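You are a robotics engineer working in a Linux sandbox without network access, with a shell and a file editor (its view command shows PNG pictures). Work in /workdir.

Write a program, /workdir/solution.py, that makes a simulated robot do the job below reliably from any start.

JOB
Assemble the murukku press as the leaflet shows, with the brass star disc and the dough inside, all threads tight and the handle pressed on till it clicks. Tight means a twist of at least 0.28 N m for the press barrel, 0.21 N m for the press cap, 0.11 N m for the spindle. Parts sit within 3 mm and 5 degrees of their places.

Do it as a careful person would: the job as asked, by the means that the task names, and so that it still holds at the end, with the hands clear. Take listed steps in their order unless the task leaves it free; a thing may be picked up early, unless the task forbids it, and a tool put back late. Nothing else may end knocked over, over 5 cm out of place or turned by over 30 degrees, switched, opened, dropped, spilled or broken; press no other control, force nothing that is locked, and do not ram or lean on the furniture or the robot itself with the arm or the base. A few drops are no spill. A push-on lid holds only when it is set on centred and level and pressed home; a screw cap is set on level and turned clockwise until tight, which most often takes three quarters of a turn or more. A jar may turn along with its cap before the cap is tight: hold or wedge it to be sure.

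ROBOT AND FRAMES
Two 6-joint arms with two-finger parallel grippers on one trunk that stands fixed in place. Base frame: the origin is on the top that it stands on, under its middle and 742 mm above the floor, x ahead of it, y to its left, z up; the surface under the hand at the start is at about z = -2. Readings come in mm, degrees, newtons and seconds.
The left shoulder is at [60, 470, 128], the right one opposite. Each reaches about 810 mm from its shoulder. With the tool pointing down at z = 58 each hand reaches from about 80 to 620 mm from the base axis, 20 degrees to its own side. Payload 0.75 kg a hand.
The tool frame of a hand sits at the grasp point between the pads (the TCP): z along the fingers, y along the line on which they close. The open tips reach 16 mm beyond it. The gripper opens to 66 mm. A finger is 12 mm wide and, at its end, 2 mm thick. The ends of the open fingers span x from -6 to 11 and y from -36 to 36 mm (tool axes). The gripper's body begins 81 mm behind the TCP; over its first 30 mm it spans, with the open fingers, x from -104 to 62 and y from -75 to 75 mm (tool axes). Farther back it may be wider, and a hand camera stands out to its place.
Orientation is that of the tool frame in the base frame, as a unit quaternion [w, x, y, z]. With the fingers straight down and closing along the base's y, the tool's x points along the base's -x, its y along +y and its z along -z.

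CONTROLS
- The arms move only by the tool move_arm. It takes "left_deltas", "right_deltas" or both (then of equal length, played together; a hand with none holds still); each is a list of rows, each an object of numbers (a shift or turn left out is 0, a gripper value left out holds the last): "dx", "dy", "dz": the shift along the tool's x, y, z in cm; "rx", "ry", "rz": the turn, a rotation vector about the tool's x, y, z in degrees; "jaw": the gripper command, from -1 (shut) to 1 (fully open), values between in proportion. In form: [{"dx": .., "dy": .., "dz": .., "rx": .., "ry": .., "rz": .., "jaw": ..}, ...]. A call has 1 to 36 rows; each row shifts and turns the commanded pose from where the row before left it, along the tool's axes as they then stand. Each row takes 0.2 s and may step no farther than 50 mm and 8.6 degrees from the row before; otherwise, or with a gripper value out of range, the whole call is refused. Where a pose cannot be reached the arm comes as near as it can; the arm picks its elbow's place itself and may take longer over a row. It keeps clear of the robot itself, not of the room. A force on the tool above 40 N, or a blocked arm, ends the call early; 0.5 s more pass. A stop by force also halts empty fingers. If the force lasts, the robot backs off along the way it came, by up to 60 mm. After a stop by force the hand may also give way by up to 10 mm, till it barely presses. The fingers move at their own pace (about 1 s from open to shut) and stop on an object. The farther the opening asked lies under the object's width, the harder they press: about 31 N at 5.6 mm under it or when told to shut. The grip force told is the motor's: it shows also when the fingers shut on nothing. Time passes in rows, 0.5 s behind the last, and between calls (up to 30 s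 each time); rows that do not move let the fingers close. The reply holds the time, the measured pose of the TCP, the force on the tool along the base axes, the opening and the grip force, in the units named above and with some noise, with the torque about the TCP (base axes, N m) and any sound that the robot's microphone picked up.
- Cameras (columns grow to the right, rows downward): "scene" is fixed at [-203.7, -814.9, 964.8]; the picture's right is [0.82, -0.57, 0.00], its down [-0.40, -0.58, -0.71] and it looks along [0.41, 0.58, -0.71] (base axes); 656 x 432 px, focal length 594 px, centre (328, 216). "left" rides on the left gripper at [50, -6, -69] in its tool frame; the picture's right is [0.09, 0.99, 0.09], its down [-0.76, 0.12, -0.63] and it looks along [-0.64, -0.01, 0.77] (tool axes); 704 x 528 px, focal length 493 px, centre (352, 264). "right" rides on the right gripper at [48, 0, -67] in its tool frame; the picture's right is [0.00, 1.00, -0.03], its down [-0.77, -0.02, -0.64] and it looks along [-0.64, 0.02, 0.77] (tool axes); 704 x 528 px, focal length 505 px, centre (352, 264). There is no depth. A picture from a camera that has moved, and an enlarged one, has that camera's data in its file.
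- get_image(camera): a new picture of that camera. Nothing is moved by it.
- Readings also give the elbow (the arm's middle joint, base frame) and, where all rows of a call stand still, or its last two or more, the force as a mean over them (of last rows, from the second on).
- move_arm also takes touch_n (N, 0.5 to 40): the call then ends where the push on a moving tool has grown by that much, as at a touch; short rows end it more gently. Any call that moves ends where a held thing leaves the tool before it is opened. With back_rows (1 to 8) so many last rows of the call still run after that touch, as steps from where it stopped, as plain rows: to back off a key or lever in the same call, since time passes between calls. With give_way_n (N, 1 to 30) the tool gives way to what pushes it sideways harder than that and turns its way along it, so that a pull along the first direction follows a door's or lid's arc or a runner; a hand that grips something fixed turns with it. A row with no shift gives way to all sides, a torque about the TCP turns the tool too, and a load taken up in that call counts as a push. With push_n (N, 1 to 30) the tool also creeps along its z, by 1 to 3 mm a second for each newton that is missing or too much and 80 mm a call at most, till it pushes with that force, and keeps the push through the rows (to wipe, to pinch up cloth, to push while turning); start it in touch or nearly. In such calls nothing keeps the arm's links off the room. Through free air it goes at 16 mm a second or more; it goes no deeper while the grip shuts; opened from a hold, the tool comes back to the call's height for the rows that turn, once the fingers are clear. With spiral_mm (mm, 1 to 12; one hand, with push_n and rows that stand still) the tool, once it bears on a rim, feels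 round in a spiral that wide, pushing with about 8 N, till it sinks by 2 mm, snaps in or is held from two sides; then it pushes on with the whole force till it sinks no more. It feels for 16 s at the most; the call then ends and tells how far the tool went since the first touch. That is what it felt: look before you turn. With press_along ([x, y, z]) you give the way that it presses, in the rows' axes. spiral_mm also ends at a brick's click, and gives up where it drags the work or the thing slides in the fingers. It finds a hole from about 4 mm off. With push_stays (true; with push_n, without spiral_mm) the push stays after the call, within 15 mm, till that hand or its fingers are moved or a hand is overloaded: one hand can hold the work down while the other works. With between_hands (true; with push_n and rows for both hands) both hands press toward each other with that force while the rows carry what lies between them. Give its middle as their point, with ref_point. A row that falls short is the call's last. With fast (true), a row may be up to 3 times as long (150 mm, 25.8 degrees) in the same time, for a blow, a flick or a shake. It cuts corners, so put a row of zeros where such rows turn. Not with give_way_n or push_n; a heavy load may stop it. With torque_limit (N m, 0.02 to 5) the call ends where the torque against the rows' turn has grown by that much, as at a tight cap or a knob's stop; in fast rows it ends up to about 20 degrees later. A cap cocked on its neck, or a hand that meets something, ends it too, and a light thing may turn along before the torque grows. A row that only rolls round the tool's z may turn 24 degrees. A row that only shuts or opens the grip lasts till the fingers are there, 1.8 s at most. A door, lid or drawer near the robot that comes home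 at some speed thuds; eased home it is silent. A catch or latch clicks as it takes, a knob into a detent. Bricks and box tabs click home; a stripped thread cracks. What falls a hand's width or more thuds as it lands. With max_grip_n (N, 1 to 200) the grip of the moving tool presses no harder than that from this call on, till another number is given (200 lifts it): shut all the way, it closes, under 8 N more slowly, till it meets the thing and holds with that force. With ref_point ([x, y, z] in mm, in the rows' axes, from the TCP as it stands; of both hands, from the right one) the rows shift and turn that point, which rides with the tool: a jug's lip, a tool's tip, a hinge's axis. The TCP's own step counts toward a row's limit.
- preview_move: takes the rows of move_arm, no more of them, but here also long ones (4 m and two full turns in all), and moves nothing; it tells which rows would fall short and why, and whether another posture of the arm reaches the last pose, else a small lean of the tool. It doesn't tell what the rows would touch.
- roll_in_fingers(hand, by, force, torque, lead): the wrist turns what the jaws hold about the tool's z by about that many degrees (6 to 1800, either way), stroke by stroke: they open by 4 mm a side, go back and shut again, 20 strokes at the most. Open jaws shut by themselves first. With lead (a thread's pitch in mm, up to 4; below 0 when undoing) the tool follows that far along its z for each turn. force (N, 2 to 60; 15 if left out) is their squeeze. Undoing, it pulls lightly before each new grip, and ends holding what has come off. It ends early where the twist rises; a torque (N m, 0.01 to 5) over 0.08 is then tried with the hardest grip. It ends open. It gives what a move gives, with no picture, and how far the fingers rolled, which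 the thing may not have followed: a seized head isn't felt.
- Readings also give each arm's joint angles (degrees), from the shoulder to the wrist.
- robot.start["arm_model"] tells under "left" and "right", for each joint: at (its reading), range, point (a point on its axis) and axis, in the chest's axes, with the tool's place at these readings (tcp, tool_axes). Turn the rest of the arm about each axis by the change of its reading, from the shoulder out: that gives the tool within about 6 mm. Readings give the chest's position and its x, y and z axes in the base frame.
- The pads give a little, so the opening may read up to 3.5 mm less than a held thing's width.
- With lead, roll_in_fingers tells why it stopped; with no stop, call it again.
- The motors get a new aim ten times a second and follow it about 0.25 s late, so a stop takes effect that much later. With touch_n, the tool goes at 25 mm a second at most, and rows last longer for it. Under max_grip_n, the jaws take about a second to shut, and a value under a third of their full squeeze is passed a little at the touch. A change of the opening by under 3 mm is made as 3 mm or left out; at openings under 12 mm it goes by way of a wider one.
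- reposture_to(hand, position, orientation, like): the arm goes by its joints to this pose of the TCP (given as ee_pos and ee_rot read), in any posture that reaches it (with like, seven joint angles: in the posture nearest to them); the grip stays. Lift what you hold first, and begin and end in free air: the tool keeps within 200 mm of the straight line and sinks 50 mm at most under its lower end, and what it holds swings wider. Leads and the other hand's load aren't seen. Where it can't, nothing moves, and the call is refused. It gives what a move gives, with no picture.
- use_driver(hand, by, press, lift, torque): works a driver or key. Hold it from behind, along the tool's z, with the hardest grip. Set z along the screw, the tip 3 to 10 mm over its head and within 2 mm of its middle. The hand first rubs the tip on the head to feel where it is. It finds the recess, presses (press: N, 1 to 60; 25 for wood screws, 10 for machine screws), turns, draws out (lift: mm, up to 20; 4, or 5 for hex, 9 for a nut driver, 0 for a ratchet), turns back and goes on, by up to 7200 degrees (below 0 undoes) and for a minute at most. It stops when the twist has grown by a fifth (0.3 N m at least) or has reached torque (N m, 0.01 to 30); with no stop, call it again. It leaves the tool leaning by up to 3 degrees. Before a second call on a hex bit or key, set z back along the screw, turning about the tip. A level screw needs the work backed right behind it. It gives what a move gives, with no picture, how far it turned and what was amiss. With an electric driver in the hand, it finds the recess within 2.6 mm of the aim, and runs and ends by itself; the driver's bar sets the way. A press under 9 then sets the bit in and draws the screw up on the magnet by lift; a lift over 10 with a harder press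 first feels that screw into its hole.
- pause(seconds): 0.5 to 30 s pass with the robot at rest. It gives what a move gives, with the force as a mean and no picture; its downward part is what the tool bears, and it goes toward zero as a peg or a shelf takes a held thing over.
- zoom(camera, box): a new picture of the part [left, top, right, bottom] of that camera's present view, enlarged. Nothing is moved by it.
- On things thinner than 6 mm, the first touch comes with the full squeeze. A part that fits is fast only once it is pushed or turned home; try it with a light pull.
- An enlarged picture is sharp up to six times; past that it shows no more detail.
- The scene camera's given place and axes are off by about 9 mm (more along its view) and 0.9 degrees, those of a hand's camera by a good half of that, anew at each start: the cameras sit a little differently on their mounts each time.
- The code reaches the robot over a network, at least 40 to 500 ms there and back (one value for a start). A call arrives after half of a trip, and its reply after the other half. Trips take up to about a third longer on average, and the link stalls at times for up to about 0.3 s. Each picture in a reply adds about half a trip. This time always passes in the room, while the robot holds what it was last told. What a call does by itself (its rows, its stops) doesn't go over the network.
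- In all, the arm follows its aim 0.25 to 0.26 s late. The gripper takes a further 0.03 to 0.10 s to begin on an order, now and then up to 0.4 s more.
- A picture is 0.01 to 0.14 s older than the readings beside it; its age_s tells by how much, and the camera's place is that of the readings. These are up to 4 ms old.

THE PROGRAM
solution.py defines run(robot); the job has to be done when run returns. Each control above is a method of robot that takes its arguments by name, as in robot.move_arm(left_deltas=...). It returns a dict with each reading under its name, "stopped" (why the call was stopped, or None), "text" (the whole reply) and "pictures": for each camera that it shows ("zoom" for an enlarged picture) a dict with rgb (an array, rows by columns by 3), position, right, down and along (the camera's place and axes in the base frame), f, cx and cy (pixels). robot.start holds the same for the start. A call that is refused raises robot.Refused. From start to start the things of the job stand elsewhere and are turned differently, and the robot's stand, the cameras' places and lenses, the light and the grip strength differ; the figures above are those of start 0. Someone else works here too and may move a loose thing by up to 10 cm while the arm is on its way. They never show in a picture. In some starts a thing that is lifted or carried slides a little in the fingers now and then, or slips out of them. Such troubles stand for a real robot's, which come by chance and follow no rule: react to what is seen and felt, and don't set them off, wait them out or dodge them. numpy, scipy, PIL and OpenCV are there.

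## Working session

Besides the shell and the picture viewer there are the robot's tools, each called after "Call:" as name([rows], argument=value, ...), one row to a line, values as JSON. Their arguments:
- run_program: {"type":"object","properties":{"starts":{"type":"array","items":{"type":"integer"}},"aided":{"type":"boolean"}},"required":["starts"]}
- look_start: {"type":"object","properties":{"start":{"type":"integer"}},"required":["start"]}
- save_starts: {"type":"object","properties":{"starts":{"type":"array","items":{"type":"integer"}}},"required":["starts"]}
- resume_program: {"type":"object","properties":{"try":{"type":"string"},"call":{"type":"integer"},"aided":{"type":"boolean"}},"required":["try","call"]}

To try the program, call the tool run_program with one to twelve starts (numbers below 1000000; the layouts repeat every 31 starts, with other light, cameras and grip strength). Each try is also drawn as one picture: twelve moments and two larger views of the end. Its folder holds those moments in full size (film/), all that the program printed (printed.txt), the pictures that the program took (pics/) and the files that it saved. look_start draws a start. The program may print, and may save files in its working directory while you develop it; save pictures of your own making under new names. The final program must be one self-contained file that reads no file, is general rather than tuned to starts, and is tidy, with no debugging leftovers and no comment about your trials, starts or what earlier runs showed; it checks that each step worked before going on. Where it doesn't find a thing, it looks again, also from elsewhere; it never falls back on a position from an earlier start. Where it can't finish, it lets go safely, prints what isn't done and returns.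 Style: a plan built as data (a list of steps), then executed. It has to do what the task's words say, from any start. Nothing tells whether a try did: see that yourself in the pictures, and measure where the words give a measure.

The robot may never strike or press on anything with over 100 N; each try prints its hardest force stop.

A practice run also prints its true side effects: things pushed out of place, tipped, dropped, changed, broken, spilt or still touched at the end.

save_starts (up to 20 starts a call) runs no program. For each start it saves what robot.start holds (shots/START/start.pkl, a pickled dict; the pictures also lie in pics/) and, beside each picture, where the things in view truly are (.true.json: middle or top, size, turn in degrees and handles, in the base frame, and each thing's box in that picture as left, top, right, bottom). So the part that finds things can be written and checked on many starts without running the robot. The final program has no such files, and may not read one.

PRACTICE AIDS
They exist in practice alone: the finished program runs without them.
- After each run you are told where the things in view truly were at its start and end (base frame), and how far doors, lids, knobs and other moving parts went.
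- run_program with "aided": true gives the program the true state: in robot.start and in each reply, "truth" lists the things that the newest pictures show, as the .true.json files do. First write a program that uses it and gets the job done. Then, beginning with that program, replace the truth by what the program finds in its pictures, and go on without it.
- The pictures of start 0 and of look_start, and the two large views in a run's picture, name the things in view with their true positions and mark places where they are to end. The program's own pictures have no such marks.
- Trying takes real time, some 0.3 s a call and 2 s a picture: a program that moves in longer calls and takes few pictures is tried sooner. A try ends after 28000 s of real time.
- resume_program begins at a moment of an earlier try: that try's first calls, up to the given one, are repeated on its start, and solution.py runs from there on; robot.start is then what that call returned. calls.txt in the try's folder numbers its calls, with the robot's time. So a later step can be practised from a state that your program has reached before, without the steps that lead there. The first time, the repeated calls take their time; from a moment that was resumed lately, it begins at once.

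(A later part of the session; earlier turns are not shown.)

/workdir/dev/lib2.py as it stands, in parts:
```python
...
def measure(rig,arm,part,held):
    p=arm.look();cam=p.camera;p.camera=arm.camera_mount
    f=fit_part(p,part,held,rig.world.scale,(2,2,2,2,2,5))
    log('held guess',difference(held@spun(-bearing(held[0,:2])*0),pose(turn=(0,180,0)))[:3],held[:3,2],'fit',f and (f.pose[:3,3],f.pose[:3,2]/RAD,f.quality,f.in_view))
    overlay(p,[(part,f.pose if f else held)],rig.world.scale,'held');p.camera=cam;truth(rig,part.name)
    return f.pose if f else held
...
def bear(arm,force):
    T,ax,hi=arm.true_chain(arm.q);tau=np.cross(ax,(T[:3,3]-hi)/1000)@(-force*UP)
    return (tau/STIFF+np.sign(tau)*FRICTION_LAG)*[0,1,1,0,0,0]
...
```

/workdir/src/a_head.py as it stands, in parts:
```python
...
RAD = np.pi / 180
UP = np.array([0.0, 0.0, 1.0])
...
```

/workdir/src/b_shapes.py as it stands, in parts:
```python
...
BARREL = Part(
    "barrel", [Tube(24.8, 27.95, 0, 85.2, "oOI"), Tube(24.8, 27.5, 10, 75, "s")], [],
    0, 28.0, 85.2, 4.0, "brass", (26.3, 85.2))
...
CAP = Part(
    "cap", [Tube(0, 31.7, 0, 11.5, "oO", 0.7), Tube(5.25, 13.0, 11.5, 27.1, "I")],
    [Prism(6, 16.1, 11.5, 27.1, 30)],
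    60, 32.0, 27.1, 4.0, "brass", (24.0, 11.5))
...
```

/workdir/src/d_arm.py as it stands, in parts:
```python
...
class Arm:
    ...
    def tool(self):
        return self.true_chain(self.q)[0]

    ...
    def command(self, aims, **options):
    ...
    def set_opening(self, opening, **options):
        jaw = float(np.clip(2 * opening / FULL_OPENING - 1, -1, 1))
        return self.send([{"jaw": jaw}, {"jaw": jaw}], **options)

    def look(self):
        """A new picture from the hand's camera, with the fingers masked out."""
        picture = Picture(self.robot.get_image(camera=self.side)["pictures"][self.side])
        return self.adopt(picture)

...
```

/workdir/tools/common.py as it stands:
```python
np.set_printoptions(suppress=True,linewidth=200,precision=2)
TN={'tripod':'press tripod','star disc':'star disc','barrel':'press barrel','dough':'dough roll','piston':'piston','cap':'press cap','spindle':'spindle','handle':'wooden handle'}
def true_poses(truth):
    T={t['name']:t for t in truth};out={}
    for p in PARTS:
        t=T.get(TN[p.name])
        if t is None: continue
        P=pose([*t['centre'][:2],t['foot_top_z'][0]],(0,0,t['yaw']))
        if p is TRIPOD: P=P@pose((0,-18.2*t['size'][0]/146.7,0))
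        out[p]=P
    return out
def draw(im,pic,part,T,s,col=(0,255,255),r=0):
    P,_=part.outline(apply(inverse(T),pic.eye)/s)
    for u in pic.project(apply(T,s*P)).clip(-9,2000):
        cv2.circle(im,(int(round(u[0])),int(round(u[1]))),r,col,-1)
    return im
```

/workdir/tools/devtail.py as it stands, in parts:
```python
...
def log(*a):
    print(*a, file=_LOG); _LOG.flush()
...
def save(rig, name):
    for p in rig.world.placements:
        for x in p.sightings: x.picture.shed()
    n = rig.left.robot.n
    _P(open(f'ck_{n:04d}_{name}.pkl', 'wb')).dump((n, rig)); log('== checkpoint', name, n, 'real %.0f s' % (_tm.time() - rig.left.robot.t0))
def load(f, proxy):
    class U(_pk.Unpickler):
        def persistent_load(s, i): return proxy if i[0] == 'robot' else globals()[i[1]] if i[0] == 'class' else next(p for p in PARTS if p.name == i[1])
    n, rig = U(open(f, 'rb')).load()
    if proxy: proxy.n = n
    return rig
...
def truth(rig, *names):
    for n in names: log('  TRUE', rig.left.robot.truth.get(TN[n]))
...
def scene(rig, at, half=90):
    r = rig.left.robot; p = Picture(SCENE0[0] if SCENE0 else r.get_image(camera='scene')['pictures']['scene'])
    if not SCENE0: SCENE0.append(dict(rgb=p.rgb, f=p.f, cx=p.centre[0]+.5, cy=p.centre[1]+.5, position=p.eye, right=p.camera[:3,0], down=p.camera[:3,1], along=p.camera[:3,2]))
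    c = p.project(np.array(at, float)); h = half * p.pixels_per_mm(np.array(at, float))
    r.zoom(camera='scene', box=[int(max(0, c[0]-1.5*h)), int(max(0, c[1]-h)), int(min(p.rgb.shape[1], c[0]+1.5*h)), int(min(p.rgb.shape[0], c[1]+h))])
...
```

```bash
cd /workdir && cat src/d_arm.py src/e_world.py src/f_rig.py
```

```text
# ---------------------------------------------------------------------- arms

JOINTS = [0, 1, 3, 4, 5, 6]                                     # the readings that are real joints
FRICTION_LAG = np.array([0.06, 0.8, 0.42, 0.15, 0.28, 0.15])    # how far each joint trails its aim
# Expected size of an arm's errors: joint offsets, base shift and tilt, camera shift and turn.
ERROR_SPREAD = np.array([1.5, 0.5, 0.6, 3, 3, 3, 5, 5, 2, 0.25, 0.25, 0.3, 0.2, 0.3, 0.2, 0.2, 0.2])


class Arm:
    """One arm: its calibrated kinematics, and moves that make up for its soft joints."""

    def __init__(self, robot, side):
        self.robot, self.side = robot, side
        model = robot.start["arm_model"][side]
        chest = np.array(robot.start["chest position"], float)
        self.home = np.array(model["at"], float)[JOINTS]
        self.limits = np.array(model["range"], float)[JOINTS]
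        self.hinges = np.array(model["point"], float)[JOINTS] + chest
        self.axes = unit(np.array(model["axis"], float)[JOINTS])
        self.home_pose = pose_from_axes(model["tcp"] + chest, model["tool_axes"])
        self.shoulder = self.hinges[1]
        self.errors = np.zeros(len(ERROR_SPREAD))
        self.aim = self.home.copy()     # the joint angles last commanded
        self.sag = np.zeros(6)          # how far each joint rests beside its aim
        self.drive = np.zeros(6)        # the way that each joint was last driven
        self.take_readings(robot.start)
        picture = Picture(robot.start["pictures"][side])
        self.mount = fit_camera_mount(picture, inverse(self.tool) @ picture.camera, self.opening)

    # kinematics

    def chain(self, q):
        """Tool pose, hinge axes and hinge points at the joint angles q."""
        T, axes, hinges = np.eye(4), [], []
        for axis, hinge, angle in zip(self.axes, self.hinges, q - self.home):
            axes.append(T[:3, :3] @ axis)
            hinges.append(apply(T, hinge))
            turn = pose(turn=axis * angle)
            turn[:3, 3] = hinge - turn[:3, :3] @ hinge
            T = T @ turn
        return T @ self.home_pose, np.array(axes), np.array(hinges)

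    def true_chain(self, q):
        """The same for readings q, corrected by the calibration."""
        foot = self.hinges[0]
        base = pose(foot + self.errors[6:9], (*self.errors[9:11], 0)) @ pose(-foot)
        T, axes, hinges = self.chain(q + self.errors[:6])
        return base @ T, axes @ base[:3, :3].T, apply(base, hinges)

    @property
    def tool(self):
        return self.true_chain(self.q)[0]

    @property
    def camera_mount(self):
        return pose(FINGERTIP + self.errors[11:14], self.errors[14:17]) @ pose(-FINGERTIP) @ self.mount

    def camera_at(self, q):
        """The camera's pose, and how it is nudged by each of the arm's errors."""
        tool, axes, hinges = self.true_chain(q)
        camera = tool @ self.camera_mount
        eye, tool_axes = camera[:3, 3], tool[:3, :3].T
        return camera, np.hstack([
            hinge_steps(axes, hinges, eye), slide_steps(np.eye(3)), hinge_steps(np.eye(3)[:2], hinges[0], eye),
            slide_steps(tool_axes), hinge_steps(tool_axes, apply(tool, FINGERTIP), eye)])

    def joints_for(self, target, q=None):
        """Readings at which the tool truly is at target; None if it is out of reach."""
        if q is None:
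            out = self.outward(target[:3, 3])
            roll = wrapped(out - bearing(-target[:3, 0]))
            q = np.array([out * self.axes[0][2], 15, 80, 0, 85, roll * np.sign(self.axes[5] @ self.home_pose[:3, 2])])
        for _ in range(25):
            T, axes, hinges = self.true_chain(q)
            miss = difference(target, T)
            if abs(miss).max() < 1e-3:
                inside = np.all(q > self.limits[:, 0] + (2, 2, 12, 2, 2, 2)) and np.all(q < self.limits[:, 1] - 1.5)
                return q if inside else None
            step = np.linalg.lstsq(hinge_steps(axes, hinges, T[:3, 3]), miss, rcond=None)[0]
            q = q + step * min(1, 20 / abs(step).max())
        return None

    def reaches(self, *targets):
        return all(self.joints_for(target) is not None for target in targets)

    def outward(self, point):
        """The heading at which the wrist is unrolled above this point."""
        return bearing(point - self.shoulder)

    # readings

    def take_readings(self, reply):
        self.reply = reply
        w, x, y, z = self.reading("ee_rot")
        told = pose(self.reading("ee_pos"), Rotation.from_quat([x, y, z, w]).as_rotvec(degrees=True))
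        q = self.reading("joint angles")[JOINTS]
        T, axes, hinges = self.chain(q)
        trust = np.array([0.5, 0.5, 0.5, 0.8, 0.8, 0.8])
        rows = np.r_[hinge_steps(axes, hinges, T[:3, 3]) * trust[:, None], np.eye(6)]
        self.q = q + np.linalg.lstsq(rows, np.r_[difference(told, T) * trust, np.zeros(6)], rcond=None)[0]
        self.opening = float(self.reading("opening"))
        return reply

    def reading(self, name):
        return np.array(self.reply[f"{self.side}_{name}"], float)

    # moves

    def send(self, rows, **options):
        return self.take_readings(self.robot.move_arm(**{f"{self.side}_deltas": rows}, **options))

    def follow(self, path, **options):
        """Drive the joints along path, each aim leading its joint by the friction lag."""
        aims, last = [], self.q
        for q in path:
            self.drive = np.clip(self.drive + (q - last) / 0.04, -1, 1)
            aims.append(q - self.sag + self.drive * FRICTION_LAG)
            last = q
        reply = self.command(aims, **options)
        if not reply["stopped"]:
            self.sag += 0.7 * np.clip(self.q - path[-1], -3, 3)
        return reply

    def command(self, aims, **options):
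        rows, T = [], self.chain(self.aim)[0]
        for aim in aims:
            step = difference(self.chain(aim)[0], T)
            count = int(max(np.linalg.norm(step[:3]) / 48, np.linalg.norm(step[3:]) / 8.4)) + 1
            for _ in range(count):
                local = np.r_[step[:3] @ T[:3, :3] / 10, step[3:] @ T[:3, :3]] / count
                rows.append(dict(zip(("dx", "dy", "dz", "rx", "ry", "rz"), map(float, local))))
                T = nudged(T, step / count)
        self.aim = aims[-1]
        for first in range(0, len(rows), 36):
            if self.send(rows[first:first + 36], **options)["stopped"]:
                self.rebase()
                break
        return self.reply

    def rebase(self):
        """Take the command to be where the arm is, after a call that changed it."""
        self.aim = self.q.copy()

    def line_to(self, target, pace=30.0, turn_pace=7.0):
        """Joint path of a straight move, at pace mm a row; None if it leaves the reach."""
        start = self.tool
        goal = self.joints_for(target)
        if goal is None:
            return None
        roll = (goal[5] - self.q[5]) * np.sign(self.axes[5] @ self.home_pose[:3, 2])
        step = difference(target @ spun(-roll), start)
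        count = int(max(np.linalg.norm(step[:3]) / pace,
                        np.linalg.norm(step[3:] + roll * start[:3, 2]) / turn_pace)) + 1
        shares = np.cumsum(np.r_[0.4, np.ones(count - 1), 0.4, 0.2])
        path = [self.q]
        for share in shares / shares[-1]:
            path.append(self.joints_for(nudged(start, share * step) @ spun(share * roll), path[-1]))
            if path[-1] is None:
                return None
        return path[1:]

    def move(self, target, pace=30.0, turn_pace=7.0):
        path = self.line_to(target, pace, turn_pace)
        if path is None:
            raise Failure(f"the {self.side} hand cannot reach {np.round(target[:3, 3])}")
        if self.follow(path)["stopped"]:
            raise Failure(f"the {self.side} arm was {self.reply['stopped']}")

    def settle(self, target, point=FINGERTIP, within=(0.5, 1.0, 0.7), tries=25):
        """Bring a point of the tool to its place, within (sideways mm, height mm, degrees)."""
        target = target @ pose(point)
        for attempt in range(tries):
            T, axes, hinges = self.true_chain(self.q)
            T = T @ pose(point)
            miss = difference(target, T)
            sizes = np.array([np.hypot(*miss[:2]), abs(miss[2]), np.hypot(*miss[3:5])])
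            if np.all(sizes < np.array(within) * max(1, attempt / 10)):
                return True
            care = 1 / np.array([within[0], within[0], within[1], within[2], within[2], 2.0])
            rates = hinge_steps(axes, hinges, T[:3, 3]) * care[:, None]
            step = self.fewest_joints_step(rates, miss * care)
            before, moving = self.q, step != 0
            self.drive = np.where(moving, np.sign(step), 0.5 * self.drive)
            aim = before + step - self.sag + self.drive * FRICTION_LAG
            if self.command([(self.aim + aim) / 2, aim])["stopped"]:
                raise Failure(f"the {self.side} arm was {self.reply['stopped']}")
            short = before + step - self.q
            stuck = moving & (abs(self.q - before) < 0.05)
            self.sag -= np.where(stuck, np.sign(step) * np.maximum(abs(step), 0.3 * FRICTION_LAG), 0.6 * short * moving)
        return False

    @staticmethod
    def fewest_joints_step(rates, miss):
        """A joint step that cancels miss; joints move in jerks, so it spares those it can."""
        jerk = np.square(rates * np.array([0.08, 0.15, 0.12, 0.15, 0.1, 0.15])).sum(0)
        best = np.inf, None
        for used in product((False, True), repeat=6):
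            used = np.array(used)
            if used.any():
                step = np.zeros(6)
                step[used] = np.linalg.lstsq(rates[:, used], miss, rcond=None)[0]
                cost = np.square(rates @ step - miss).sum() + 0.3 * jerk[used].sum()
                best = min(best, (cost, step), key=lambda option: option[0])
        return best[1]

    def set_opening(self, opening, **options):
        jaw = float(np.clip(2 * opening / FULL_OPENING - 1, -1, 1))
        return self.send([{"jaw": jaw}, {"jaw": jaw}], **options)

    def look(self):
        """A new picture from the hand's camera, with the fingers masked out."""
        picture = Picture(self.robot.get_image(camera=self.side)["pictures"][self.side])
        return self.adopt(picture)

    def adopt(self, picture):
        picture.arm, picture.q, picture.slack = self, self.q.copy(), np.zeros(6)
        picture.camera = self.camera_at(self.q)[0]
        fingers = picture.camera @ inverse(self.mount)
        for side in (1, -1):
            picture.block(apply(fingers, np.r_[finger_section(self.opening, side, 0),
                                               finger_section(self.opening, side, 60)]))
        return picture


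# --------------------------------------------------------------------- world

PICTURE_SLACK = np.array([0.3, 0.3, 0.3, 0.06, 0.06, 0.06])     # what the arm's model leaves unexplained
SIGHTING_SLACK = np.array([0.2, 0.3, 0.3, 0.003])               # model errors: height, tilts, size
LAID_OUT, MOVED = (0.5, 0.1), (4.0, 4.0)                        # slack of a part's height and lean
MOVED_COST = 50.0
GOOD_FIT = 0.76


@dataclass(eq=False)
class Placement:
    """A part during a time in which it stays put."""
    part: Part
    pose: np.ndarray
    rest: float             # expected height above the table
    slack: tuple            # how far its height and its lean may be from that
    sightings: list = field(default_factory=list)

    @property
    def at(self):
        return self.pose[:3, 3]


class World:
    """Estimates the parts' poses, their scale, the table's height and the arms' errors together."""

    def __init__(self, arms):
        self.arms = arms
        self.table, self.scale = -4.0, 1.0
        self.placements = []
        self.current = {}
        self.cost = 0.0

    def forget(self, part):
        """The part is about to be moved."""
        self.current.pop(part, None)

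    def hider(self, picture, part):
        """A test for the points that the other parts hide in the picture."""
        def hidden(points):
            covered = np.zeros(len(points), bool)
            for other in self.current.values():
                if other.part is not part:
                    into = np.diag([1 / self.scale] * 3 + [1]) @ inverse(other.pose)
                    covered |= other.part.hides(apply(into, points), apply(into, picture.eye))
            return covered
        return hidden

    def spot(self, picture, part, guess, radius):
        """The part's sighting within radius of guess, or None."""
        hidden, best = self.hider(picture, part), None
        for place in likely_places(picture, part, guess, self.scale, radius, 1 if radius <= 30 else 3, hidden):
            for farther in (0, -0.04, 0.04, -0.08, 0.08):
                start = pose(farther * (place[:3, 3] + part.height * UP - picture.eye)) @ place
                fit = fit_part(picture, part, start, self.scale, (10, 10, 10, 2, 2, 10), hidden)
                if fit and fit.in_view > 0.55 and (best is None or fit.quality > best.quality):
                    best = fit
                if not fit or not 0.45 < fit.quality < 0.86 or fit.in_view < 0.45:
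                    break
        return best if best and best.quality > GOOD_FIT else None

    def observe(self, picture, wanted=()):
        """Find the known parts near their places and the wanted ones anywhere; returns those seen."""
        sightings = {}
        for part in PARTS:
            known = self.current.get(part)
            if known and any(sighting.picture is picture for sighting in known.sightings):
                continue
            sighting = known and self.spot(picture, part, known.pose, 30)
            if not sighting and part in wanted:
                sighting = self.spot(picture, part, pose((300, 0, self.table + part.rest)), 510)
            if sighting:
                sightings[part] = sighting
        picture.shed()
        self.record(sightings)
        return sightings

    def record(self, sightings):
        """Take in one picture's sightings; one that contradicts the rest marks a moved part."""
        for part, sighting in sightings.items():
            if part not in self.current:
                untouched = all(placement.part is not part for placement in self.placements)
                self.expect(part, sighting.pose, part.rest, LAID_OUT if untouched else MOVED)
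            self.current[part].sightings.append(sighting)
        allowed, suspects = self.cost + MOVED_COST + 10 * len(sightings), list(sightings)
        while suspects and self.adjust() > allowed:
            part = min(suspects, key=self.cost_without_newest)
            suspects.remove(part)
            old = self.current[part]
            self.expect(part, sightings[part].pose, old.rest, MOVED).sightings.append(old.sightings.pop())
            if not suspects:
                self.adjust()

    def expect(self, part, T, rest, slack):
        """Begin a new placement of the part."""
        self.current[part] = Placement(part, T, rest, slack)
        self.placements.append(self.current[part])
        return self.current[part]

    def cost_without_newest(self, part):
        sightings = self.current[part].sightings
        newest = sightings.pop()
        cost = self.adjust()
        sightings.append(newest)
        return cost

    def adjust(self):
        """Bundle adjustment over all sightings; returns the remaining cost."""
        pictures = list(dict.fromkeys(s.picture for p in self.placements for s in p.sightings))
        slots, size = {}, 2
        for owner in [*self.arms, *self.placements, *pictures]:
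            width = len(ERROR_SPREAD) if isinstance(owner, Arm) else 6
            slots[owner] = np.arange(size, size + width)
            size += width
        for _ in range(8):
            normal, pull, cost = np.zeros((size, size)), np.zeros(size), 0.0
            for columns, jacobian, miss in self.conditions(slots, pictures):
                normal[np.ix_(columns, columns)] += jacobian.T @ jacobian
                pull[columns] += jacobian.T @ miss
                cost += miss @ miss
            step = np.linalg.solve(normal + 1e-4 * np.eye(size), pull)
            self.table += step[0]
            self.scale += step[1]
            for arm in self.arms:
                arm.errors = arm.errors + step[slots[arm]]
            for placement in self.placements:
                placement.pose = nudged(placement.pose, step[slots[placement]])
            for picture in pictures:
                picture.slack = picture.slack + step[slots[picture]]
            self.cost = cost - step @ pull
            if step @ pull < 0.5:
                break
        for picture in pictures:
            picture.camera = nudged(picture.arm.camera_at(picture.q)[0], picture.slack)
        return self.cost

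    def conditions(self, slots, pictures):
        """Weighted linear conditions (columns, jacobian, miss) on a step of all unknowns."""
        def prior(columns, miss, spread):
            return columns, np.diag(1 / np.asarray(spread, float)), np.asarray(miss) / spread

        yield prior([0, 1], [-4 - self.table, 1 - self.scale], (6, 0.06))
        for arm in self.arms:
            yield prior(slots[arm], -arm.errors, ERROR_SPREAD)
        camera_steps = {}
        for picture in pictures:
            camera, camera_steps[picture] = picture.arm.camera_at(picture.q)
            picture.camera = nudged(camera, picture.slack)
            yield prior(slots[picture], -picture.slack, PICTURE_SLACK)
        for placement in self.placements:
            own = slots[placement]
            height, lean = placement.slack
            lean = max(lean, 1.0) if placement.part is SPINDLE else lean
            yield prior(own[3:], np.cross(placement.pose[:3, 2], UP) / RAD, (lean, lean, 30))
            gap = self.table + placement.rest - placement.at[2]
            yield [0, own[2]], np.array([[-1.0, 1.0]]) / height, np.array([gap]) / height
            for sighting in placement.sightings:
                picture = sighting.picture
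                by_part, by_camera, by_scale, miss = self.edge_conditions(placement, sighting)
                yield (np.r_[own, slots[picture], slots[picture.arm], 1],
                       np.c_[by_part, by_camera, by_camera @ camera_steps[picture], by_scale], miss)

    def edge_conditions(self, placement, sighting):
        """A sighting's edges boiled down to seven conditions, allowing for model errors."""
        picture, root = sighting.picture, np.sqrt(sighting.weights)[:, None]
        points = self.facing_like(placement, sighting)
        miss = ((sighting.uv - picture.project(points)) * sighting.normals).sum(1) * root[:, 0]
        rate = picture.edge_gradient(points, sighting.normals) * root

        def about(origin):
            return np.c_[rate, np.cross(points - origin, rate) * RAD, ((points - origin) * rate).sum(1)]

        by_part, by_camera, central = about(placement.at), -about(picture.eye), about(points.mean(0))
        basis = np.linalg.qr(central)[0].T
        errors = basis @ central[:, [2, 3, 4, 6]] * SIGHTING_SLACK
        whiten = np.linalg.solve(np.linalg.cholesky(np.eye(7) + errors @ errors.T), basis)
        return whiten @ by_part[:, :6], whiten @ by_camera[:, :6], whiten @ by_part[:, 6] / self.scale, whiten @ miss

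    def facing_like(self, placement, sighting):
        """The sighting's points on the placed part, turned by its symmetry to face as they did."""
        turn = bearing(placement.pose[:3, :3].T @ sighting.pose[:3, 0])
        if placement.part.period:
            turn -= wrapped(turn, placement.part.period)
        return apply(placement.pose @ spun(turn), self.scale * sighting.points)


# ------------------------------------------------------------------- the rig

# Views for the left hand, mirrored for the right: TCP, heading, lean ahead, lean aside.
SURVEY = [((270, 270, 230), 0, -15, 0), ((300, 400, 200), -90, 0, 0), ((310, 170, 200), 80, 0, 0),
          ((190, 300, 170), -10, 12, 20), ((340, 240, 190), -130, 0, -15), ((230, 90, 200), -40, -10, -15),
          ((300, 130, 170), -95, 8, 15)]
PARKED = ((240, 340, 210), -40)


class Rig:
    """The two arms and what they know."""

    def __init__(self, robot):
        self.left, self.right = self.arms = [Arm(robot, "left"), Arm(robot, "right")]
        self.world = World(self.arms)
        self.overview = [arm.adopt(Picture(robot.start["pictures"][arm.side])) for arm in self.arms]

    def mirrored(self, arm, at, heading, ahead=0, aside=0):
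        side = 1 if arm is self.left else -1
        return pointing_down(np.multiply(at, (1, side, 1)), side * heading) @ pose(turn=(side * aside, -ahead, 0))

    def park(self, arm):
        arm.move(self.mirrored(arm, *PARKED))

    def missing(self):
        return [part for part in PARTS if part not in self.world.current]

    def survey(self):
        """Find all parts, and calibrate the arms on them."""
        for arm in self.arms:
            for view in SURVEY:
                arm.move(self.mirrored(arm, *view))
                self.overview.append(arm.look())
                self.world.observe(self.overview[-1], self.missing())
            self.park(arm)
        for picture in self.overview:
            picture.camera = nudged(picture.arm.camera_at(picture.q)[0], picture.slack)
            self.world.observe(picture, self.missing())
```

```bash
cd /workdir && cat dev/lib2.py tools/devtail.py tools/build.py tools/show.sh; diff dev/lib2.py dev/s4.py
```

```text
PINCH=np.array([2.5,0,16.])
def pick(rig,arm,part,z,width,heading,margin=12,**opt):
    W=rig.world;s=W.scale
    G=lambda: pointing_down(W.current[part].at+z*UP,heading)@pose(-PINCH)
    top=part.height*s-z
    arm.set_opening(66)
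    arm.move(pose(-25*toward(heading))@raised(G(),top+60));W.observe(arm.look())
    arm.set_opening(min(66,width+margin))
    arm.move(raised(G(),top+15),10);arm.settle(raised(G(),top+15),within=(1,3,1));p=arm.look();W.observe(p);overlay(p,[(part,W.current[part].pose)],s,'pre')
    arm.move(raised(G(),2),6);arm.settle(G(),within=(0.7,0.5 if part is DISC else 1.2,0.6))
    arm.set_opening(0,**opt);held=inverse(arm.tool)@W.current[part].pose;W.forget(part)
    arm.move(raised(arm.tool,45),10)
    return measure(rig,arm,part,held)
def measure(rig,arm,part,held):
    p=arm.look();cam=p.camera;p.camera=arm.camera_mount
    f=fit_part(p,part,held,rig.world.scale,(2,2,2,2,2,5))
    log('held guess',difference(held@spun(-bearing(held[0,:2])*0),pose(turn=(0,180,0)))[:3],held[:3,2],'fit',f and (f.pose[:3,3],f.pose[:3,2]/RAD,f.quality,f.in_view))
    overlay(p,[(part,f.pose if f else held)],rig.world.scale,'held');p.camera=cam;truth(rig,part.name)
    return f.pose if f else held
def over(held,at,heading):
    T=pose(at)@inverse(held)
    return pose(at)@spun(heading-bearing(-T[:3,0]))@inverse(held)
def peek(rig,arm,part,held,tgt):
    p=arm.look();s=rig.world.scale
    if part: p.block(apply(arm.tool@held,s*np.array([part.radius*toward(a)+z*UP for a in range(0,360,15) for z in(0,part.height)])))
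    rig.world.observe(p);overlay(p,[(x.part,x.pose) for x in rig.world.current.values()],s,'peek');log('target',rig.world.current[tgt].at)
def twist(arm,centre,angle,lead,pace=8,**opt):
    T0=arm.true_chain(arm.aim)[0];n=int(abs(angle)/pace)+1;aims=[arm.aim]
    for f in np.arange(1,n+1)/n:
        aims.append(arm.joints_for(T0@pose(centre)@pose((0,0,lead*angle*f/360),(0,0,angle*f))@pose(-np.array(centre)),aims[-1]))
    r=arm.command(aims[1:],**opt);log('   defl',arm.q-aims[-1],'q6 %.2f'%arm.q[5]);return r
def resync(arm):
    T=arm.chain(arm.q-arm.sag)[0];arm.aim=arm.q-arm.sag
    arm.take_readings(arm.robot.reposture_to(hand=arm.side,position=T[:3,3].tolist(),orientation=np.roll(Rotation.from_matrix(T[:3,:3]).as_quat(),1).tolist()))
STIFF=np.array([0.75,4.6,4.0,1.36,0.65,0.18])
def bear(arm,force):
    T,ax,hi=arm.true_chain(arm.q);tau=np.cross(ax,(T[:3,3]-hi)/1000)@(-force*UP)
    return (tau/STIFF+np.sign(tau)*FRICTION_LAG)*[0,1,1,0,0,0]
def roll(arm,angle,pace=8,**opt):
    n=int(abs(angle)/pace-1e-6)+1;sg=np.sign(arm.axes[5]@arm.home_pose[:3,2])
    r=arm.send([{'rz':angle/n}]*n,**opt);arm.aim=arm.aim+np.eye(6)[5]*sg*angle
    log('   defl',arm.q-arm.aim,'q6 %.2f'%arm.q[5],arm.tool[:3,3]);return r
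def inspect(rig,arm,part,rest,h):
    W=rig.world;s=W.scale;tri=W.current[TRIPOD];top=tri.at+(rest+part.height)*s*UP
    W.expect(part,pose(tri.at+rest*s*UP),rest*s,(3,1))
    T=pointing_down(top+45*UP-35*toward(h),h)
    arm.move(pose((0,0,T[2,3]-arm.tool[2,3]))@arm.tool,10);arm.set_opening(66);arm.move(T);p=arm.look();W.observe(p);overlay(p,[(x.part,x.pose) for x in W.current.values()],s,'insp')
    log('INSPECT',part.name,W.current[part].at,(W.current[part].at[2]-W.table)/s);truth(rig,part.name,'tripod')
def offer(rig,arm,held,at,h,depth,within=(0.4,1.5,0.6)):
    T=over(held,at+4*UP,h)
    arm.move(pose((0,0,T[2,3]+8-arm.tool[2,3]))@arm.tool);arm.move(raised(T,8));arm.move(raised(T,1),5);arm.settle(T,held[:3,3],within)
    arm.move(raised(T,-4-depth),3);log('OFFER z',(arm.tool@held)[:3,3]-at)
# ---- development harness
import pickle as _pk, os as _os, sys as _sys, json as _js, time as _tm, traceback as _tb, io as _io
np.set_printoptions(suppress=True, linewidth=200, precision=2)
_LOG = open('log.txt', 'w')
def log(*a):
    print(*a, file=_LOG); _LOG.flush()
exec(open('/workdir/tools/common.py').read())
class Proxy:
    def __init__(s, robot, n=0):
        s.r, s.n, s.start, s.Refused, s.truth, s.t0 = robot, n, robot.start, robot.Refused, {}, _tm.time()
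        s.note(robot.start)
    def note(s, o):
        for t in o.get('truth') or []: s.truth[t['name']] = t
    def __getattr__(s, name):
        def call(**kw):
            s.n += 1
            o = getattr(s.r, name)(**kw); s.note(o)
            h = kw.get('hand') or ('left' if 'left_deltas' in kw else 'right')
            opts = {k: (len(v) if k.endswith('deltas') else v) for k, v in kw.items() if k not in ('position', 'orientation', 'like')}
            if h + '_ee_pos' in o:
                std = ('time', 'left_', 'right_', 'chest', 'left joints allow', 'right joints allow')
                extra = [l for l in o['text'].split('\n') if l and not l.startswith(std)]
                log(f"   #{s.n} t{o['time']:.0f} {name[:6]} {opts} p{o[h+'_ee_pos']} F{o[h+'_contact_force']} M{o[h+'_ft_torque']} o{o[h+'_opening']} g{o[h+'_grip_force']}", 'STOP:' + str(o['stopped']) if o['stopped'] else '', extra or '')
            else: log(f"   #{s.n} {name} {opts}", o.get('text', '')[:200] if name == 'preview_move' else '')
            return o
        return call
class _P(_pk.Pickler):
    def persistent_id(s, o):
        if isinstance(o, Proxy): return ('robot',)
        if isinstance(o, Part) and o in PARTS: return ('part', o.name)
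        if isinstance(o, type) and globals().get(o.__name__) is o and o.__module__ == Arm.__module__: return ('class', o.__name__)
def save(rig, name):
    for p in rig.world.placements:
        for x in p.sightings: x.picture.shed()
    n = rig.left.robot.n
    _P(open(f'ck_{n:04d}_{name}.pkl', 'wb')).dump((n, rig)); log('== checkpoint', name, n, 'real %.0f s' % (_tm.time() - rig.left.robot.t0))
def load(f, proxy):
    class U(_pk.Unpickler):
        def persistent_load(s, i): return proxy if i[0] == 'robot' else globals()[i[1]] if i[0] == 'class' else next(p for p in PARTS if p.name == i[1])
    n, rig = U(open(f, 'rb')).load()
    if proxy: proxy.n = n
    return rig
_observe = World.observe
def _obs(self, picture, *a, **k):
    n = len(self.placements); t = _tm.process_time(); S = _observe(self, picture, *a, **k)
    log('  seen', ' '.join(f'{p.name}:{v.quality:.2f}/{v.in_view:.1f}' for p, v in S.items()), '| cost %.1f s %.3f table %.1f' % (self.cost, self.scale, self.table), 'new', [p.part.name for p in self.placements[n:]], 'slack', picture.slack, '%.1fs' % (_tm.process_time() - t))
    return S
World.observe = _obs
_look = Arm.look
def _lk(self):
    p = _look(self); p.n = self.robot.n; return p
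Arm.look = _lk
_settle = Arm.settle
def _st(self, target, point=FINGERTIP, *a, **k):
    n = self.robot.n; r = _settle(self, target, point, *a, **k)
    log('  settled', r, self.robot.n - n, 'calls, miss', difference(self.tool @ pose(point), target @ pose(point)), 'sag', self.sag); return r
Arm.settle = _st
def report(rig):
    TP = true_poses(list(rig.left.robot.truth.values()))
    for a in rig.arms: log(a.side, a.errors)
    for p in rig.world.current.values(): log(' ', p.part.name, len(p.sightings), p.at, 'tilt %.1f' % tilt_of(p.pose), difference(p.pose, TP[p.part])[:3] if p.part in TP else '')
def truth(rig, *names):
    for n in names: log('  TRUE', rig.left.robot.truth.get(TN[n]))
def run(robot):
    proxy = Proxy(robot)
    try:
        script(load(RESUME, proxy) if RESUME else Rig(proxy))
    except Exception:
        log(_tb.format_exc()); print(_tb.format_exc()[-700:])
_MOV = open('moves.jsonl', 'w')
_command = Arm.command
def _cm(self, aims, **o):
    q0, a0 = self.q.copy(), self.aim.copy(); r = _command(self, aims, **o)
    print(_js.dumps(dict(n=self.robot.n, side=self.side, q0=q0.tolist(), a0=a0.tolist(), aims=np.array(aims).tolist(), q=self.q.tolist(), opt=list(o), grip=float(self.reading('grip_force')), F=self.reading('contact_force').tolist(), M=self.reading('ft_torque').tolist())), file=_MOV); _MOV.flush()
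    return r
Arm.command = _cm
def overlay(picture, items, s, name):
    im = cv2.resize(picture.rgb, None, fx=1, fy=1)
    for part, T in items: draw(im, picture, part, T, s, r=1)
    cv2.imwrite(f'ov_{picture.n:04d}_{name}.png', im[..., ::-1])
def scene(rig, at, half=90):
    r = rig.left.robot; p = Picture(SCENE0[0] if SCENE0 else r.get_image(camera='scene')['pictures']['scene'])
    if not SCENE0: SCENE0.append(dict(rgb=p.rgb, f=p.f, cx=p.centre[0]+.5, cy=p.centre[1]+.5, position=p.eye, right=p.camera[:3,0], down=p.camera[:3,1], along=p.camera[:3,2]))
    c = p.project(np.array(at, float)); h = half * p.pixels_per_mm(np.array(at, float))
    r.zoom(camera='scene', box=[int(max(0, c[0]-1.5*h)), int(max(0, c[1]-h)), int(min(p.rgb.shape[1], c[0]+1.5*h)), int(min(p.rgb.shape[0], c[1]+h))])
SCENE0 = []
import sys,glob
# build.py script.py [checkpoint]   |   build.py final
src=''.join(open(f).read() for f in sorted(glob.glob('/workdir/src/[a-j]_*.py')))
if sys.argv[1]=='final': out=src.rstrip()+'\n'
else:
    ck=glob.glob('/workdir/runs/'+sys.argv[2])[0] if len(sys.argv)>2 else None
    out=src+f'\nRESUME={ck!r}\n'+open('/workdir/tools/devtail.py').read()+open(sys.argv[1]).read()
    print(ck)
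compile(out,'solution.py','exec');open('/workdir/solution.py','w').write(out)
#!/bin/bash
grep -v "^   #.*\(get_image\|zoom\)" /workdir/runs/$1*/log.txt | sed "s/'size[^]]*\], //; s/move_a {'\(left\|right\)_deltas': /mv /; s/'name': //" | cut -c1-${2:-260}
52a53,67
> def script(rig):
>     W=rig.world;s=W.scale;arm=rig.left;h=arm.outward(W.current[TRIPOD].at)
>     arm.command([arm.q-arm.sag]*2);arm.set_opening(66)
>     inspect(rig,arm,BARREL,68,h)
>     held=pick(rig,arm,DOUGH,46*s,43*s,-180,max_grip_n=4)
>     offer(rig,arm,held,W.current[BARREL].at+85.2*s*UP,h,44*s,(0.8,2,0.8));arm.look();truth(rig,'dough')
>     arm.set_opening(50,max_grip_n=200);arm.move(raised(arm.tool,30),10);arm.look();truth(rig,'dough');rig.park(arm);save(rig,'dough')
>     arm=rig.right;h=arm.outward(W.current[TRIPOD].at);arm.set_opening(66)
>     arm.move(pointing_down(W.current[BARREL].at+(85.2*s+45)*UP-25*toward(h),h));p=arm.look();W.observe(p)
>     held=pick(rig,arm,PISTON,11*s,18*s,60)
>     offer(rig,arm,held,W.current[BARREL].at+85.2*s*UP,h,29*s);arm.look();truth(rig,'piston','dough')
>     arm.set_opening(22);arm.move(raised(arm.tool,50),5);arm.look();truth(rig,'piston','dough');save(rig,'piston')
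>     y=bearing(W.current[CAP].pose[:3,0]);PINCH[0]=0.5
>     held=rig.held=pick(rig,arm,CAP,13.5*s,28*s,90+wrapped(y+30-90,60),16)
>     offer(rig,arm,held,W.current[BARREL].at+85.2*s*UP,h+150,8);arm.look();truth(rig,'cap');save(rig,'capset')
```

```bash
cd /workdir && bash tools/show.sh 013 230 | tail -42; cat dev/s3.py | tail -8; cat tools/common.py; python -c "
import json;d=json.load(open('shots/2/pics/000_scene.true.json'))
for t in (d if isinstance(d,list) else d.get('things',d)): print(t)" 2>&1 | cut -c1-220
```

```text
  TRUE {'dough roll', 'centre': [189.0, -34.0, 86.0], 'yaw': 127.0, 'tilt': 0, 'foot_top_z': [58.0, 115.0]}
   #278 t423 mv 2} p[193.9, -38.0, 141.2] F[2.0, 7.5, 2.5] M[-0.31, 0.1, 0.01] o21.8 g0.0  
   #279 t426 mv 13} p[194.4, -37.4, 188.3] F[-1.5, -0.2, -7.2] M[0.32, -0.12, -0.05] o21.8 g0.0  
  TRUE {'piston', 'centre': [190.0, -35.0, 128.0], 'yaw': 116.0, 'tilt': 0, 'foot_top_z': [117.0, 140.0]}
  TRUE {'dough roll', 'centre': [189.0, -34.0, 88.0], 'yaw': 127.0, 'tilt': 0, 'foot_top_z': [59.0, 117.0]}
== checkpoint piston 280 real 94 s
   #281 t428 mv 2} p[194.3, -37.8, 187.8] F[-1.0, -2.2, -1.1] M[-0.2, 0.05, 0.03] o65.8 g0.0  
   #282 t432 mv 13} p[421.8, -250.6, 98.4] F[-12.3, -6.8, -0.9] M[-0.1, 0.34, -0.08] o65.8 g0.1  
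  seen cap:0.95/1.0 | cost 161.6 s 0.983 table -8.1 new [] slack [ 0.14  0.03 -0.12  0.01 -0.01 -0.01] 0.3s
   #284 t434 mv 2} p[422.8, -251.5, 98.4] F[-10.0, -5.1, 0.2] M[-0.29, 0.29, -0.01] o43.8 g0.1  
   #285 t436 mv 8} p[419.4, -229.1, 53.4] F[-0.1, -1.3, 5.4] M[-0.12, 0.33, 0.0] o43.8 g0.0  
  settled True 0 calls, miss [-0.6  -0.32  0.41  0.42  0.13 -0.21] sag [-0.04  0.14  0.5   0.51 -0.48 -0.2 ]
  seen cap:0.94/1.0 | cost 165.2 s 0.983 table -8.0 new [] slack [ 0.15  0.16 -0.05  0.02 -0.01 -0.01] 0.3s
   #287 t438 mv 7} p[420.6, -229.7, 25.7] F[-4.3, -2.0, 3.1] M[0.06, -0.15, 0.02] o43.8 g0.2  
   #288 t439 mv 2} p[420.2, -229.0, 25.5] F[0.2, -1.0, 2.7] M[-0.02, 0.15, -0.01] o43.8 g0.1  
  settled True 1 calls, miss [ 0.2  -0.16  0.88 -0.04  0.2  -0.  ] sag [-0.18  0.28  0.16  0.58 -0.01 -0.37]
   #289 t441 mv 2} p[420.5, -228.1, 25.4] F[0.0, 0.6, 4.2] M[-0.07, 0.28, 0.01] o26.7 g30.1  
   #290 t443 mv 7} p[421.1, -227.9, 64.7] F[0.4, 0.8, -10.4] M[0.1, -0.33, -0.01] o26.7 g30.4  
held guess [ 1.28  0.58 30.06] [-0. -0. -1.] fit (array([ 1.41, -0.08, 30.13]), array([ -0.64,   0.11, -57.29]), 0.9, 0.7741935483870968)
  TRUE {'press cap', 'centre': [420.0, -226.0, 48.0], 'yaw': 123.0, 'tilt': 1, 'foot_top_z': [35.0, 62.0]}
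   #292 t445 mv 7} p[419.9, -229.4, 186.7] F[1.4, 0.7, -8.6] M[0.12, -0.31, -0.04] o26.7 g29.8  
   #293 t450 mv 21} p[192.7, -40.9, 189.6] F[-5.2, -16.9, -7.2] M[0.33, -0.06, -0.02] o26.7 g30.0  
   #294 t452 mv 5} p[193.2, -41.6, 176.4] F[-2.5, -4.6, -0.9] M[0.14, -0.13, -0.03] o26.7 g30.2  
   #295 t453 mv 2} p[193.3, -40.9, 176.3] F[0.5, -0.4, -0.3] M[-0.26, 0.11, 0.03] o26.7 g30.7  
   #296 t454 mv 2} p[193.3, -40.9, 176.3] F[-3.3, -7.3, -5.0] M[0.29, -0.09, 0.04] o26.7 g29.4  
   #297 t455 mv 2} p[191.9, -40.5, 176.5] F[-2.3, -3.4, -3.9] M[0.14, -0.14, -0.05] o26.7 g30.2  
   #298 t456 mv 2} p[193.5, -41.2, 176.4] F[-3.3, -8.5, -6.5] M[0.34, -0.01, 0.02] o26.7 g30.0  
   #299 t457 mv 2} p[192.4, -40.7, 176.5] F[-1.1, -3.7, -4.6] M[-0.13, -0.06, -0.01] o26.7 g30.2  
   #300 t458 mv 2} p[193.6, -41.1, 176.5] F[-0.9, -3.2, -3.2] M[-0.24, 0.17, -0.03] o26.7 g29.9  
   #301 t459 mv 2} p[192.5, -40.2, 176.2] F[-1.5, 1.1, -1.5] M[-0.38, 0.02, -0.04] o26.7 g29.8  
   #302 t460 mv 2} p[193.6, -40.7, 176.3] F[0.5, 1.1, -2.4] M[0.26, 0.04, 0.02] o26.7 g29.8  
   #303 t461 mv 2} p[192.1, -40.8, 176.1] F[-1.5, -3.4, -5.2] M[0.26, -0.17, 0.0] o26.7 g30.1  
   #304 t462 mv 2} p[193.8, -41.0, 176.2] F[0.4, 0.5, -1.0] M[-0.3, 0.17, 0.0] o26.7 g30.1  
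   #305 t463 mv 2} p[192.6, -39.6, 176.5] F[3.2, 10.3, 2.5] M[-0.38, 0.0, 0.01] o26.7 g30.2  
   #306 t464 mv 2} p[194.1, -40.6, 176.3] F[1.6, 5.5, -1.9] M[0.36, 0.0, 0.0] o26.7 g29.4  
   #307 t466 mv 2} p[192.3, -42.6, 176.5] F[-3.5, -9.9, -7.2] M[0.29, -0.16, 0.0] o26.7 g30.4  
   #308 t467 mv 2} p[193.1, -40.7, 177.0] F[-3.7, -12.0, -5.8] M[-0.27, 0.03, 0.0] o26.7 g30.4  
  settled True 14 calls, miss [ 0.07  0.02  0.32  0.36  0.05 -0.14] sag [-0.08  0.2   0.49 -0.23  0.1   0.02]
   #309 t469 mv 7} p[194.2, -38.3, 172.0] F[2.7, 9.8, 18.3] M[-0.36, -0.15, -0.06] o26.7 g30.1  
OFFER z [ 1.44  2.87 -0.53]
  TRUE {'press cap', 'centre': [191.0, -33.0, 157.0], 'yaw': -108.0, 'tilt': 4, 'foot_top_z': [140.0, 173.0]}
== checkpoint capset 310 real 136 s
            if arm.q[5]-arm.aim[5]>1.3: break
        arm.look();truth(rig,'barrel','tripod')
        if arm.q[5]-arm.aim[5]>1.3: break
        arm.command([arm.q-arm.sag]*2);arm.set_opening(66);save(rig,'stroke')
    save(rig,'snug')
    for i in range(24):
        roll(arm,2)
        if i%4==3: arm.look();truth(rig,'barrel','tripod')
np.set_printoptions(suppress=True,linewidth=200,precision=2)
TN={'tripod':'press tripod','star disc':'star disc','barrel':'press barrel','dough':'dough roll','piston':'piston','cap':'press cap','spindle':'spindle','handle':'wooden handle'}
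def true_poses(truth):
    T={t['name']:t for t in truth};out={}
    for p in PARTS:
        t=T.get(TN[p.name])
        if t is None: continue
        P=pose([*t['centre'][:2],t['foot_top_z'][0]],(0,0,t['yaw']))
        if p is TRIPOD: P=P@pose((0,-18.2*t['size'][0]/146.7,0))
        out[p]=P
    return out
def draw(im,pic,part,T,s,col=(0,255,255),r=0):
    P,_=part.outline(apply(inverse(T),pic.eye)/s)
    for u in pic.project(apply(T,s*P)).clip(-9,2000):
        cv2.circle(im,(int(round(u[0])),int(round(u[1]))),r,col,-1)
    return im
{'name': 'press tripod', 'centre': [351.0, -43.0, 29.0], 'size': [145.0, 128.0, 76.0], 'yaw': -161.0, 'tilt': 0, 'foot_top_z': [-9.0, 67.0], 'box': [277, 171, 349, 239]}
{'name': 'star disc', 'centre': [242.0, 211.0, 5.0], 'size': [54.0, 54.0, 3.0], 'yaw': 101.0, 'tilt': 0, 'foot_top_z': [4.0, 7.0], 'box': [232, 147, 257, 161]}
{'name': 'dough roll', 'centre': [367.0, 288.0, 24.0], 'size': [42.0, 42.0, 57.0], 'yaw': 29.0, 'tilt': 0, 'foot_top_z': [-5.0, 53.0], 'box': [282, 107, 301, 136]}
{'name': 'piston', 'centre': [285.0, -291.0, 7.0], 'size': [48.0, 48.0, 24.0], 'yaw': 103.0, 'tilt': 0, 'foot_top_z': [-5.0, 19.0], 'box': [314, 310, 346, 339]}
{'name': 'press barrel', 'centre': [366.0, 183.0, 37.0], 'size': [55.0, 55.0, 84.0], 'yaw': -47.0, 'tilt': 0, 'foot_top_z': [-5.0, 79.0], 'box': [289, 115, 316, 162]}
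{'name': 'press cap', 'centre': [419.0, -227.0, 9.0], 'size': [63.0, 63.0, 27.0], 'yaw': 124.0, 'tilt': 0, 'foot_top_z': [-5.0, 22.0], 'box': [378, 260, 417, 292]}
{'name': 'spindle', 'centre': [458.0, -344.0, 44.0], 'size': [24.0, 24.0, 97.0], 'yaw': -40.0, 'tilt': 0, 'foot_top_z': [-5.0, 92.0], 'box': [451, 280, 470, 317]}
{'name': 'wooden handle', 'centre': [320.0, -383.0, 4.0], 'size': [110.0, 22.0, 18.0], 'yaw': -164.0, 'tilt': 0, 'foot_top_z': [-5.0, 13.0], 'box': [338, 344, 408, 393]}
{'name': 'disc tray', 'centre': [315.0, 259.0, -2.0], 'size': [220.0, 278.0, 12.0], 'yaw': -93.0, 'tilt': 0, 'foot_top_z': [-9.0, 4.0], 'box': [211, 111, 342, 176]}
{'name': 'noodle disc', 'centre': [243.0, 313.0, 5.0], 'size': [54.0, 54.0, 3.0], 'yaw': -93.0, 'tilt': 0, 'foot_top_z': [4.0, 7.0], 'box': [226, 125, 250, 138]}
{'name': 'murukku press leaflet', 'centre': [604.0, 23.0, 124.0], 'size': [420.0, 193.0, 265.0], 'yaw': -84.0, 'tilt': 0, 'foot_top_z': [-9.0, 257.0], 'box': [350, 15, 561, 254]}
{'name': 'spindle tray', 'centre': [373.0, -309.0, 8.0], 'size': [217.0, 256.0, 34.0], 'yaw': -76.0, 'tilt': 0, 'foot_top_z': [-9.0, 25.0], 'box': [285, 251, 501, 416]}
```

View /workdir/start0/pics/000_scene.png

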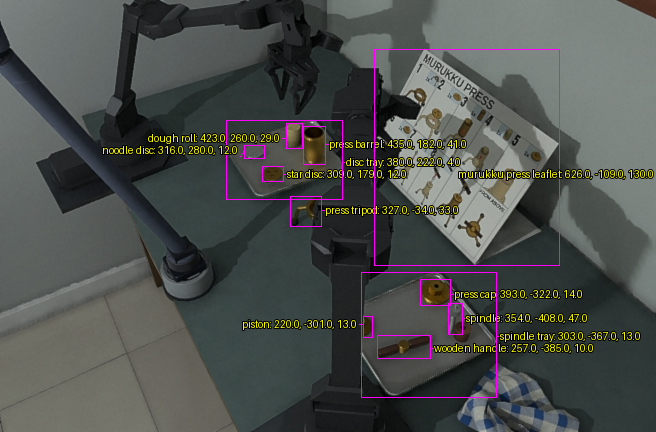

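```bash
cd /workdir && cat dev/s3.py | tail -16; grep -n "true\|were\|went" runs/013*/printed.txt | head; ls runs/013*/ runs/013*/pics | head -80
```

```text
    r=arm.send([{'rz':angle/n}]*n,**opt);arm.aim=arm.aim+np.eye(6)[5]*sg*angle
    log('   defl',arm.q-arm.aim,'q6 %.2f'%arm.q[5],arm.tool[:3,3]);return r
def script(rig):
    W=rig.world;s=W.scale;arm=rig.left
    for k in range(5):
        roll(arm,arm.q[5]-135,20);arm.set_opening(0);arm.command([arm.q-arm.sag+f*bear(arm,7) for f in(.5,1)])
        for i in range(18):
            roll(arm,15)
            if arm.q[5]-arm.aim[5]>1.3: break
        arm.look();truth(rig,'barrel','tripod')
        if arm.q[5]-arm.aim[5]>1.3: break
        arm.command([arm.q-arm.sag]*2);arm.set_opening(66);save(rig,'stroke')
    save(rig,'snug')
    for i in range(24):
        roll(arm,2)
        if i%4==3: arm.look();truth(rig,'barrel','tripod')
runs/013_start2/:
calls.txt
ck_0252_dough.pkl
ck_0280_piston.pkl
ck_0310_capset.pkl
film
film.png
log.txt
moves.jsonl
ov_0219_insp.png
ov_0226_pre.png
ov_0237_held.png
ov_0261_pre.png
ov_0269_held.png
ov_0286_pre.png
ov_0291_held.png
pics
printed.txt
solution.py

runs/013_start2/pics:
256_left.json
256_left.png
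262_left.json
262_left.png
266_left.json
266_left.png
270_left.json
270_left.png
282_left.json
282_left.png
294_left.json
294_left.png
297_left.json
297_left.png
301_right.json
301_right.png
305_right.json
305_right.png
308_right.json
308_right.png
316_right.json
316_right.png
325_right.json
325_right.png
328_right.json
328_right.png
331_right.json
331_right.png
335_right.json
335_right.png
340_right.json
340_right.png
360_right.json
360_right.png
```

```bash
cd /workdir && cat tools/montage.py; python tools/montage.py tmp/m.png runs/013_start2/pics/360_right.png runs/013_start2/pics/328_right.png; ls runs/013_start2/film
```

```text
import sys
from PIL import Image, ImageDraw
def montage(files, out, cols, scale=1.0, labels=None, rot=False):
    ims=[Image.open(f).convert('RGB') if isinstance(f,str) else Image.fromarray(f) for f in files]
    if rot: ims=[i.rotate(180) for i in ims]
    ims=[i.resize((int(i.width*scale),int(i.height*scale)),Image.LANCZOS) for i in ims]
    w=max(i.width for i in ims);h=max(i.height for i in ims)
    rows=(len(ims)+cols-1)//cols
    M=Image.new('RGB',(w*cols,h*rows))
    d=ImageDraw.Draw(M)
    for k,i in enumerate(ims):
        M.paste(i,((k%cols)*w,(k//cols)*h))
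        l=labels[k] if labels else (files[k][-34:] if isinstance(files[k],str) else str(k))
        d.text(((k%cols)*w+3,(k//cols)*h+3),l,fill=(255,255,0))
    M.save(out)
if __name__=='__main__':
    montage(sys.argv[4:],sys.argv[1],int(sys.argv[2]),float(sys.argv[3]))
00_218s.png
01_230s.png
02_256s.png
03_270s.png
04_284s.png
05_316s.png
06_333s.png
07_370s.png
08_390s.png
09_413s.png
10_459s.png
11_469s.pngTraceback (most recent call last):
  File "/workdir/tools/montage.py", line 17, in <module>
    montage(sys.argv[4:],sys.argv[1],int(sys.argv[2]),float(sys.argv[3]))
                                     ~~~^^^^^^^^^^^^^
ValueError: invalid literal for int() with base 10: 'runs/013_start2/pics/360_right.png'
```

```bash
cd /workdir && python tools/montage.py tmp/m.png 2 0.9 runs/013_start2/pics/360_right.png runs/013_start2/pics/328_right.png
```

```text
(no output)
```

View /workdir/tmp/m.png

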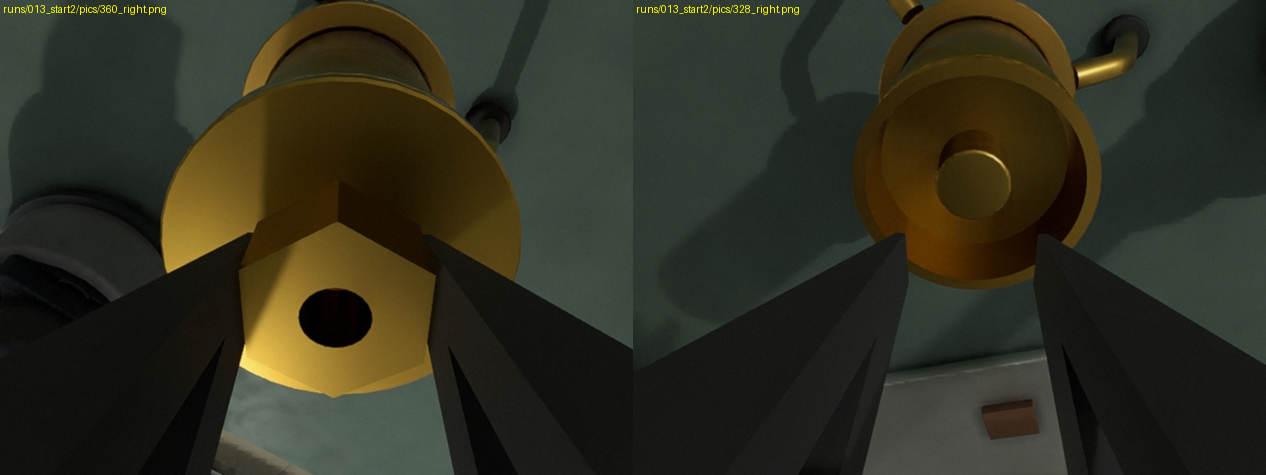

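```bash
cd /workdir && cat dev/lib2.py - > dev/s5.py <<'EOF'
def state(rig,arm,held,ref,*names):
    T=arm.tool@held;log('   held at',T[:3,3]-ref,'lean',T[:2,2]/RAD,'defl',arm.q-arm.aim-arm.sag)
    if names: arm.look();truth(rig,*names)
def script(rig):
    W=rig.world;s=W.scale;arm=rig.right;held=rig.held;ref=W.current[BARREL].at+85.2*s*UP
    state(rig,arm,held,ref,'cap','barrel')
    arm.command([arm.q-arm.sag+0.5*bear(arm,4)]*2);state(rig,arm,held,ref,'cap')
    measure(rig,arm,CAP,held)
    arm.set_opening(40);state(rig,arm,held,ref,'cap');scene(rig,ref,50)
    save(rig,'capfree')
EOF
python tools/build.py dev/s5.py '013*/ck_0310*'
```

```text
/workdir/runs/013_start2/ck_0310_capset.pkl
```

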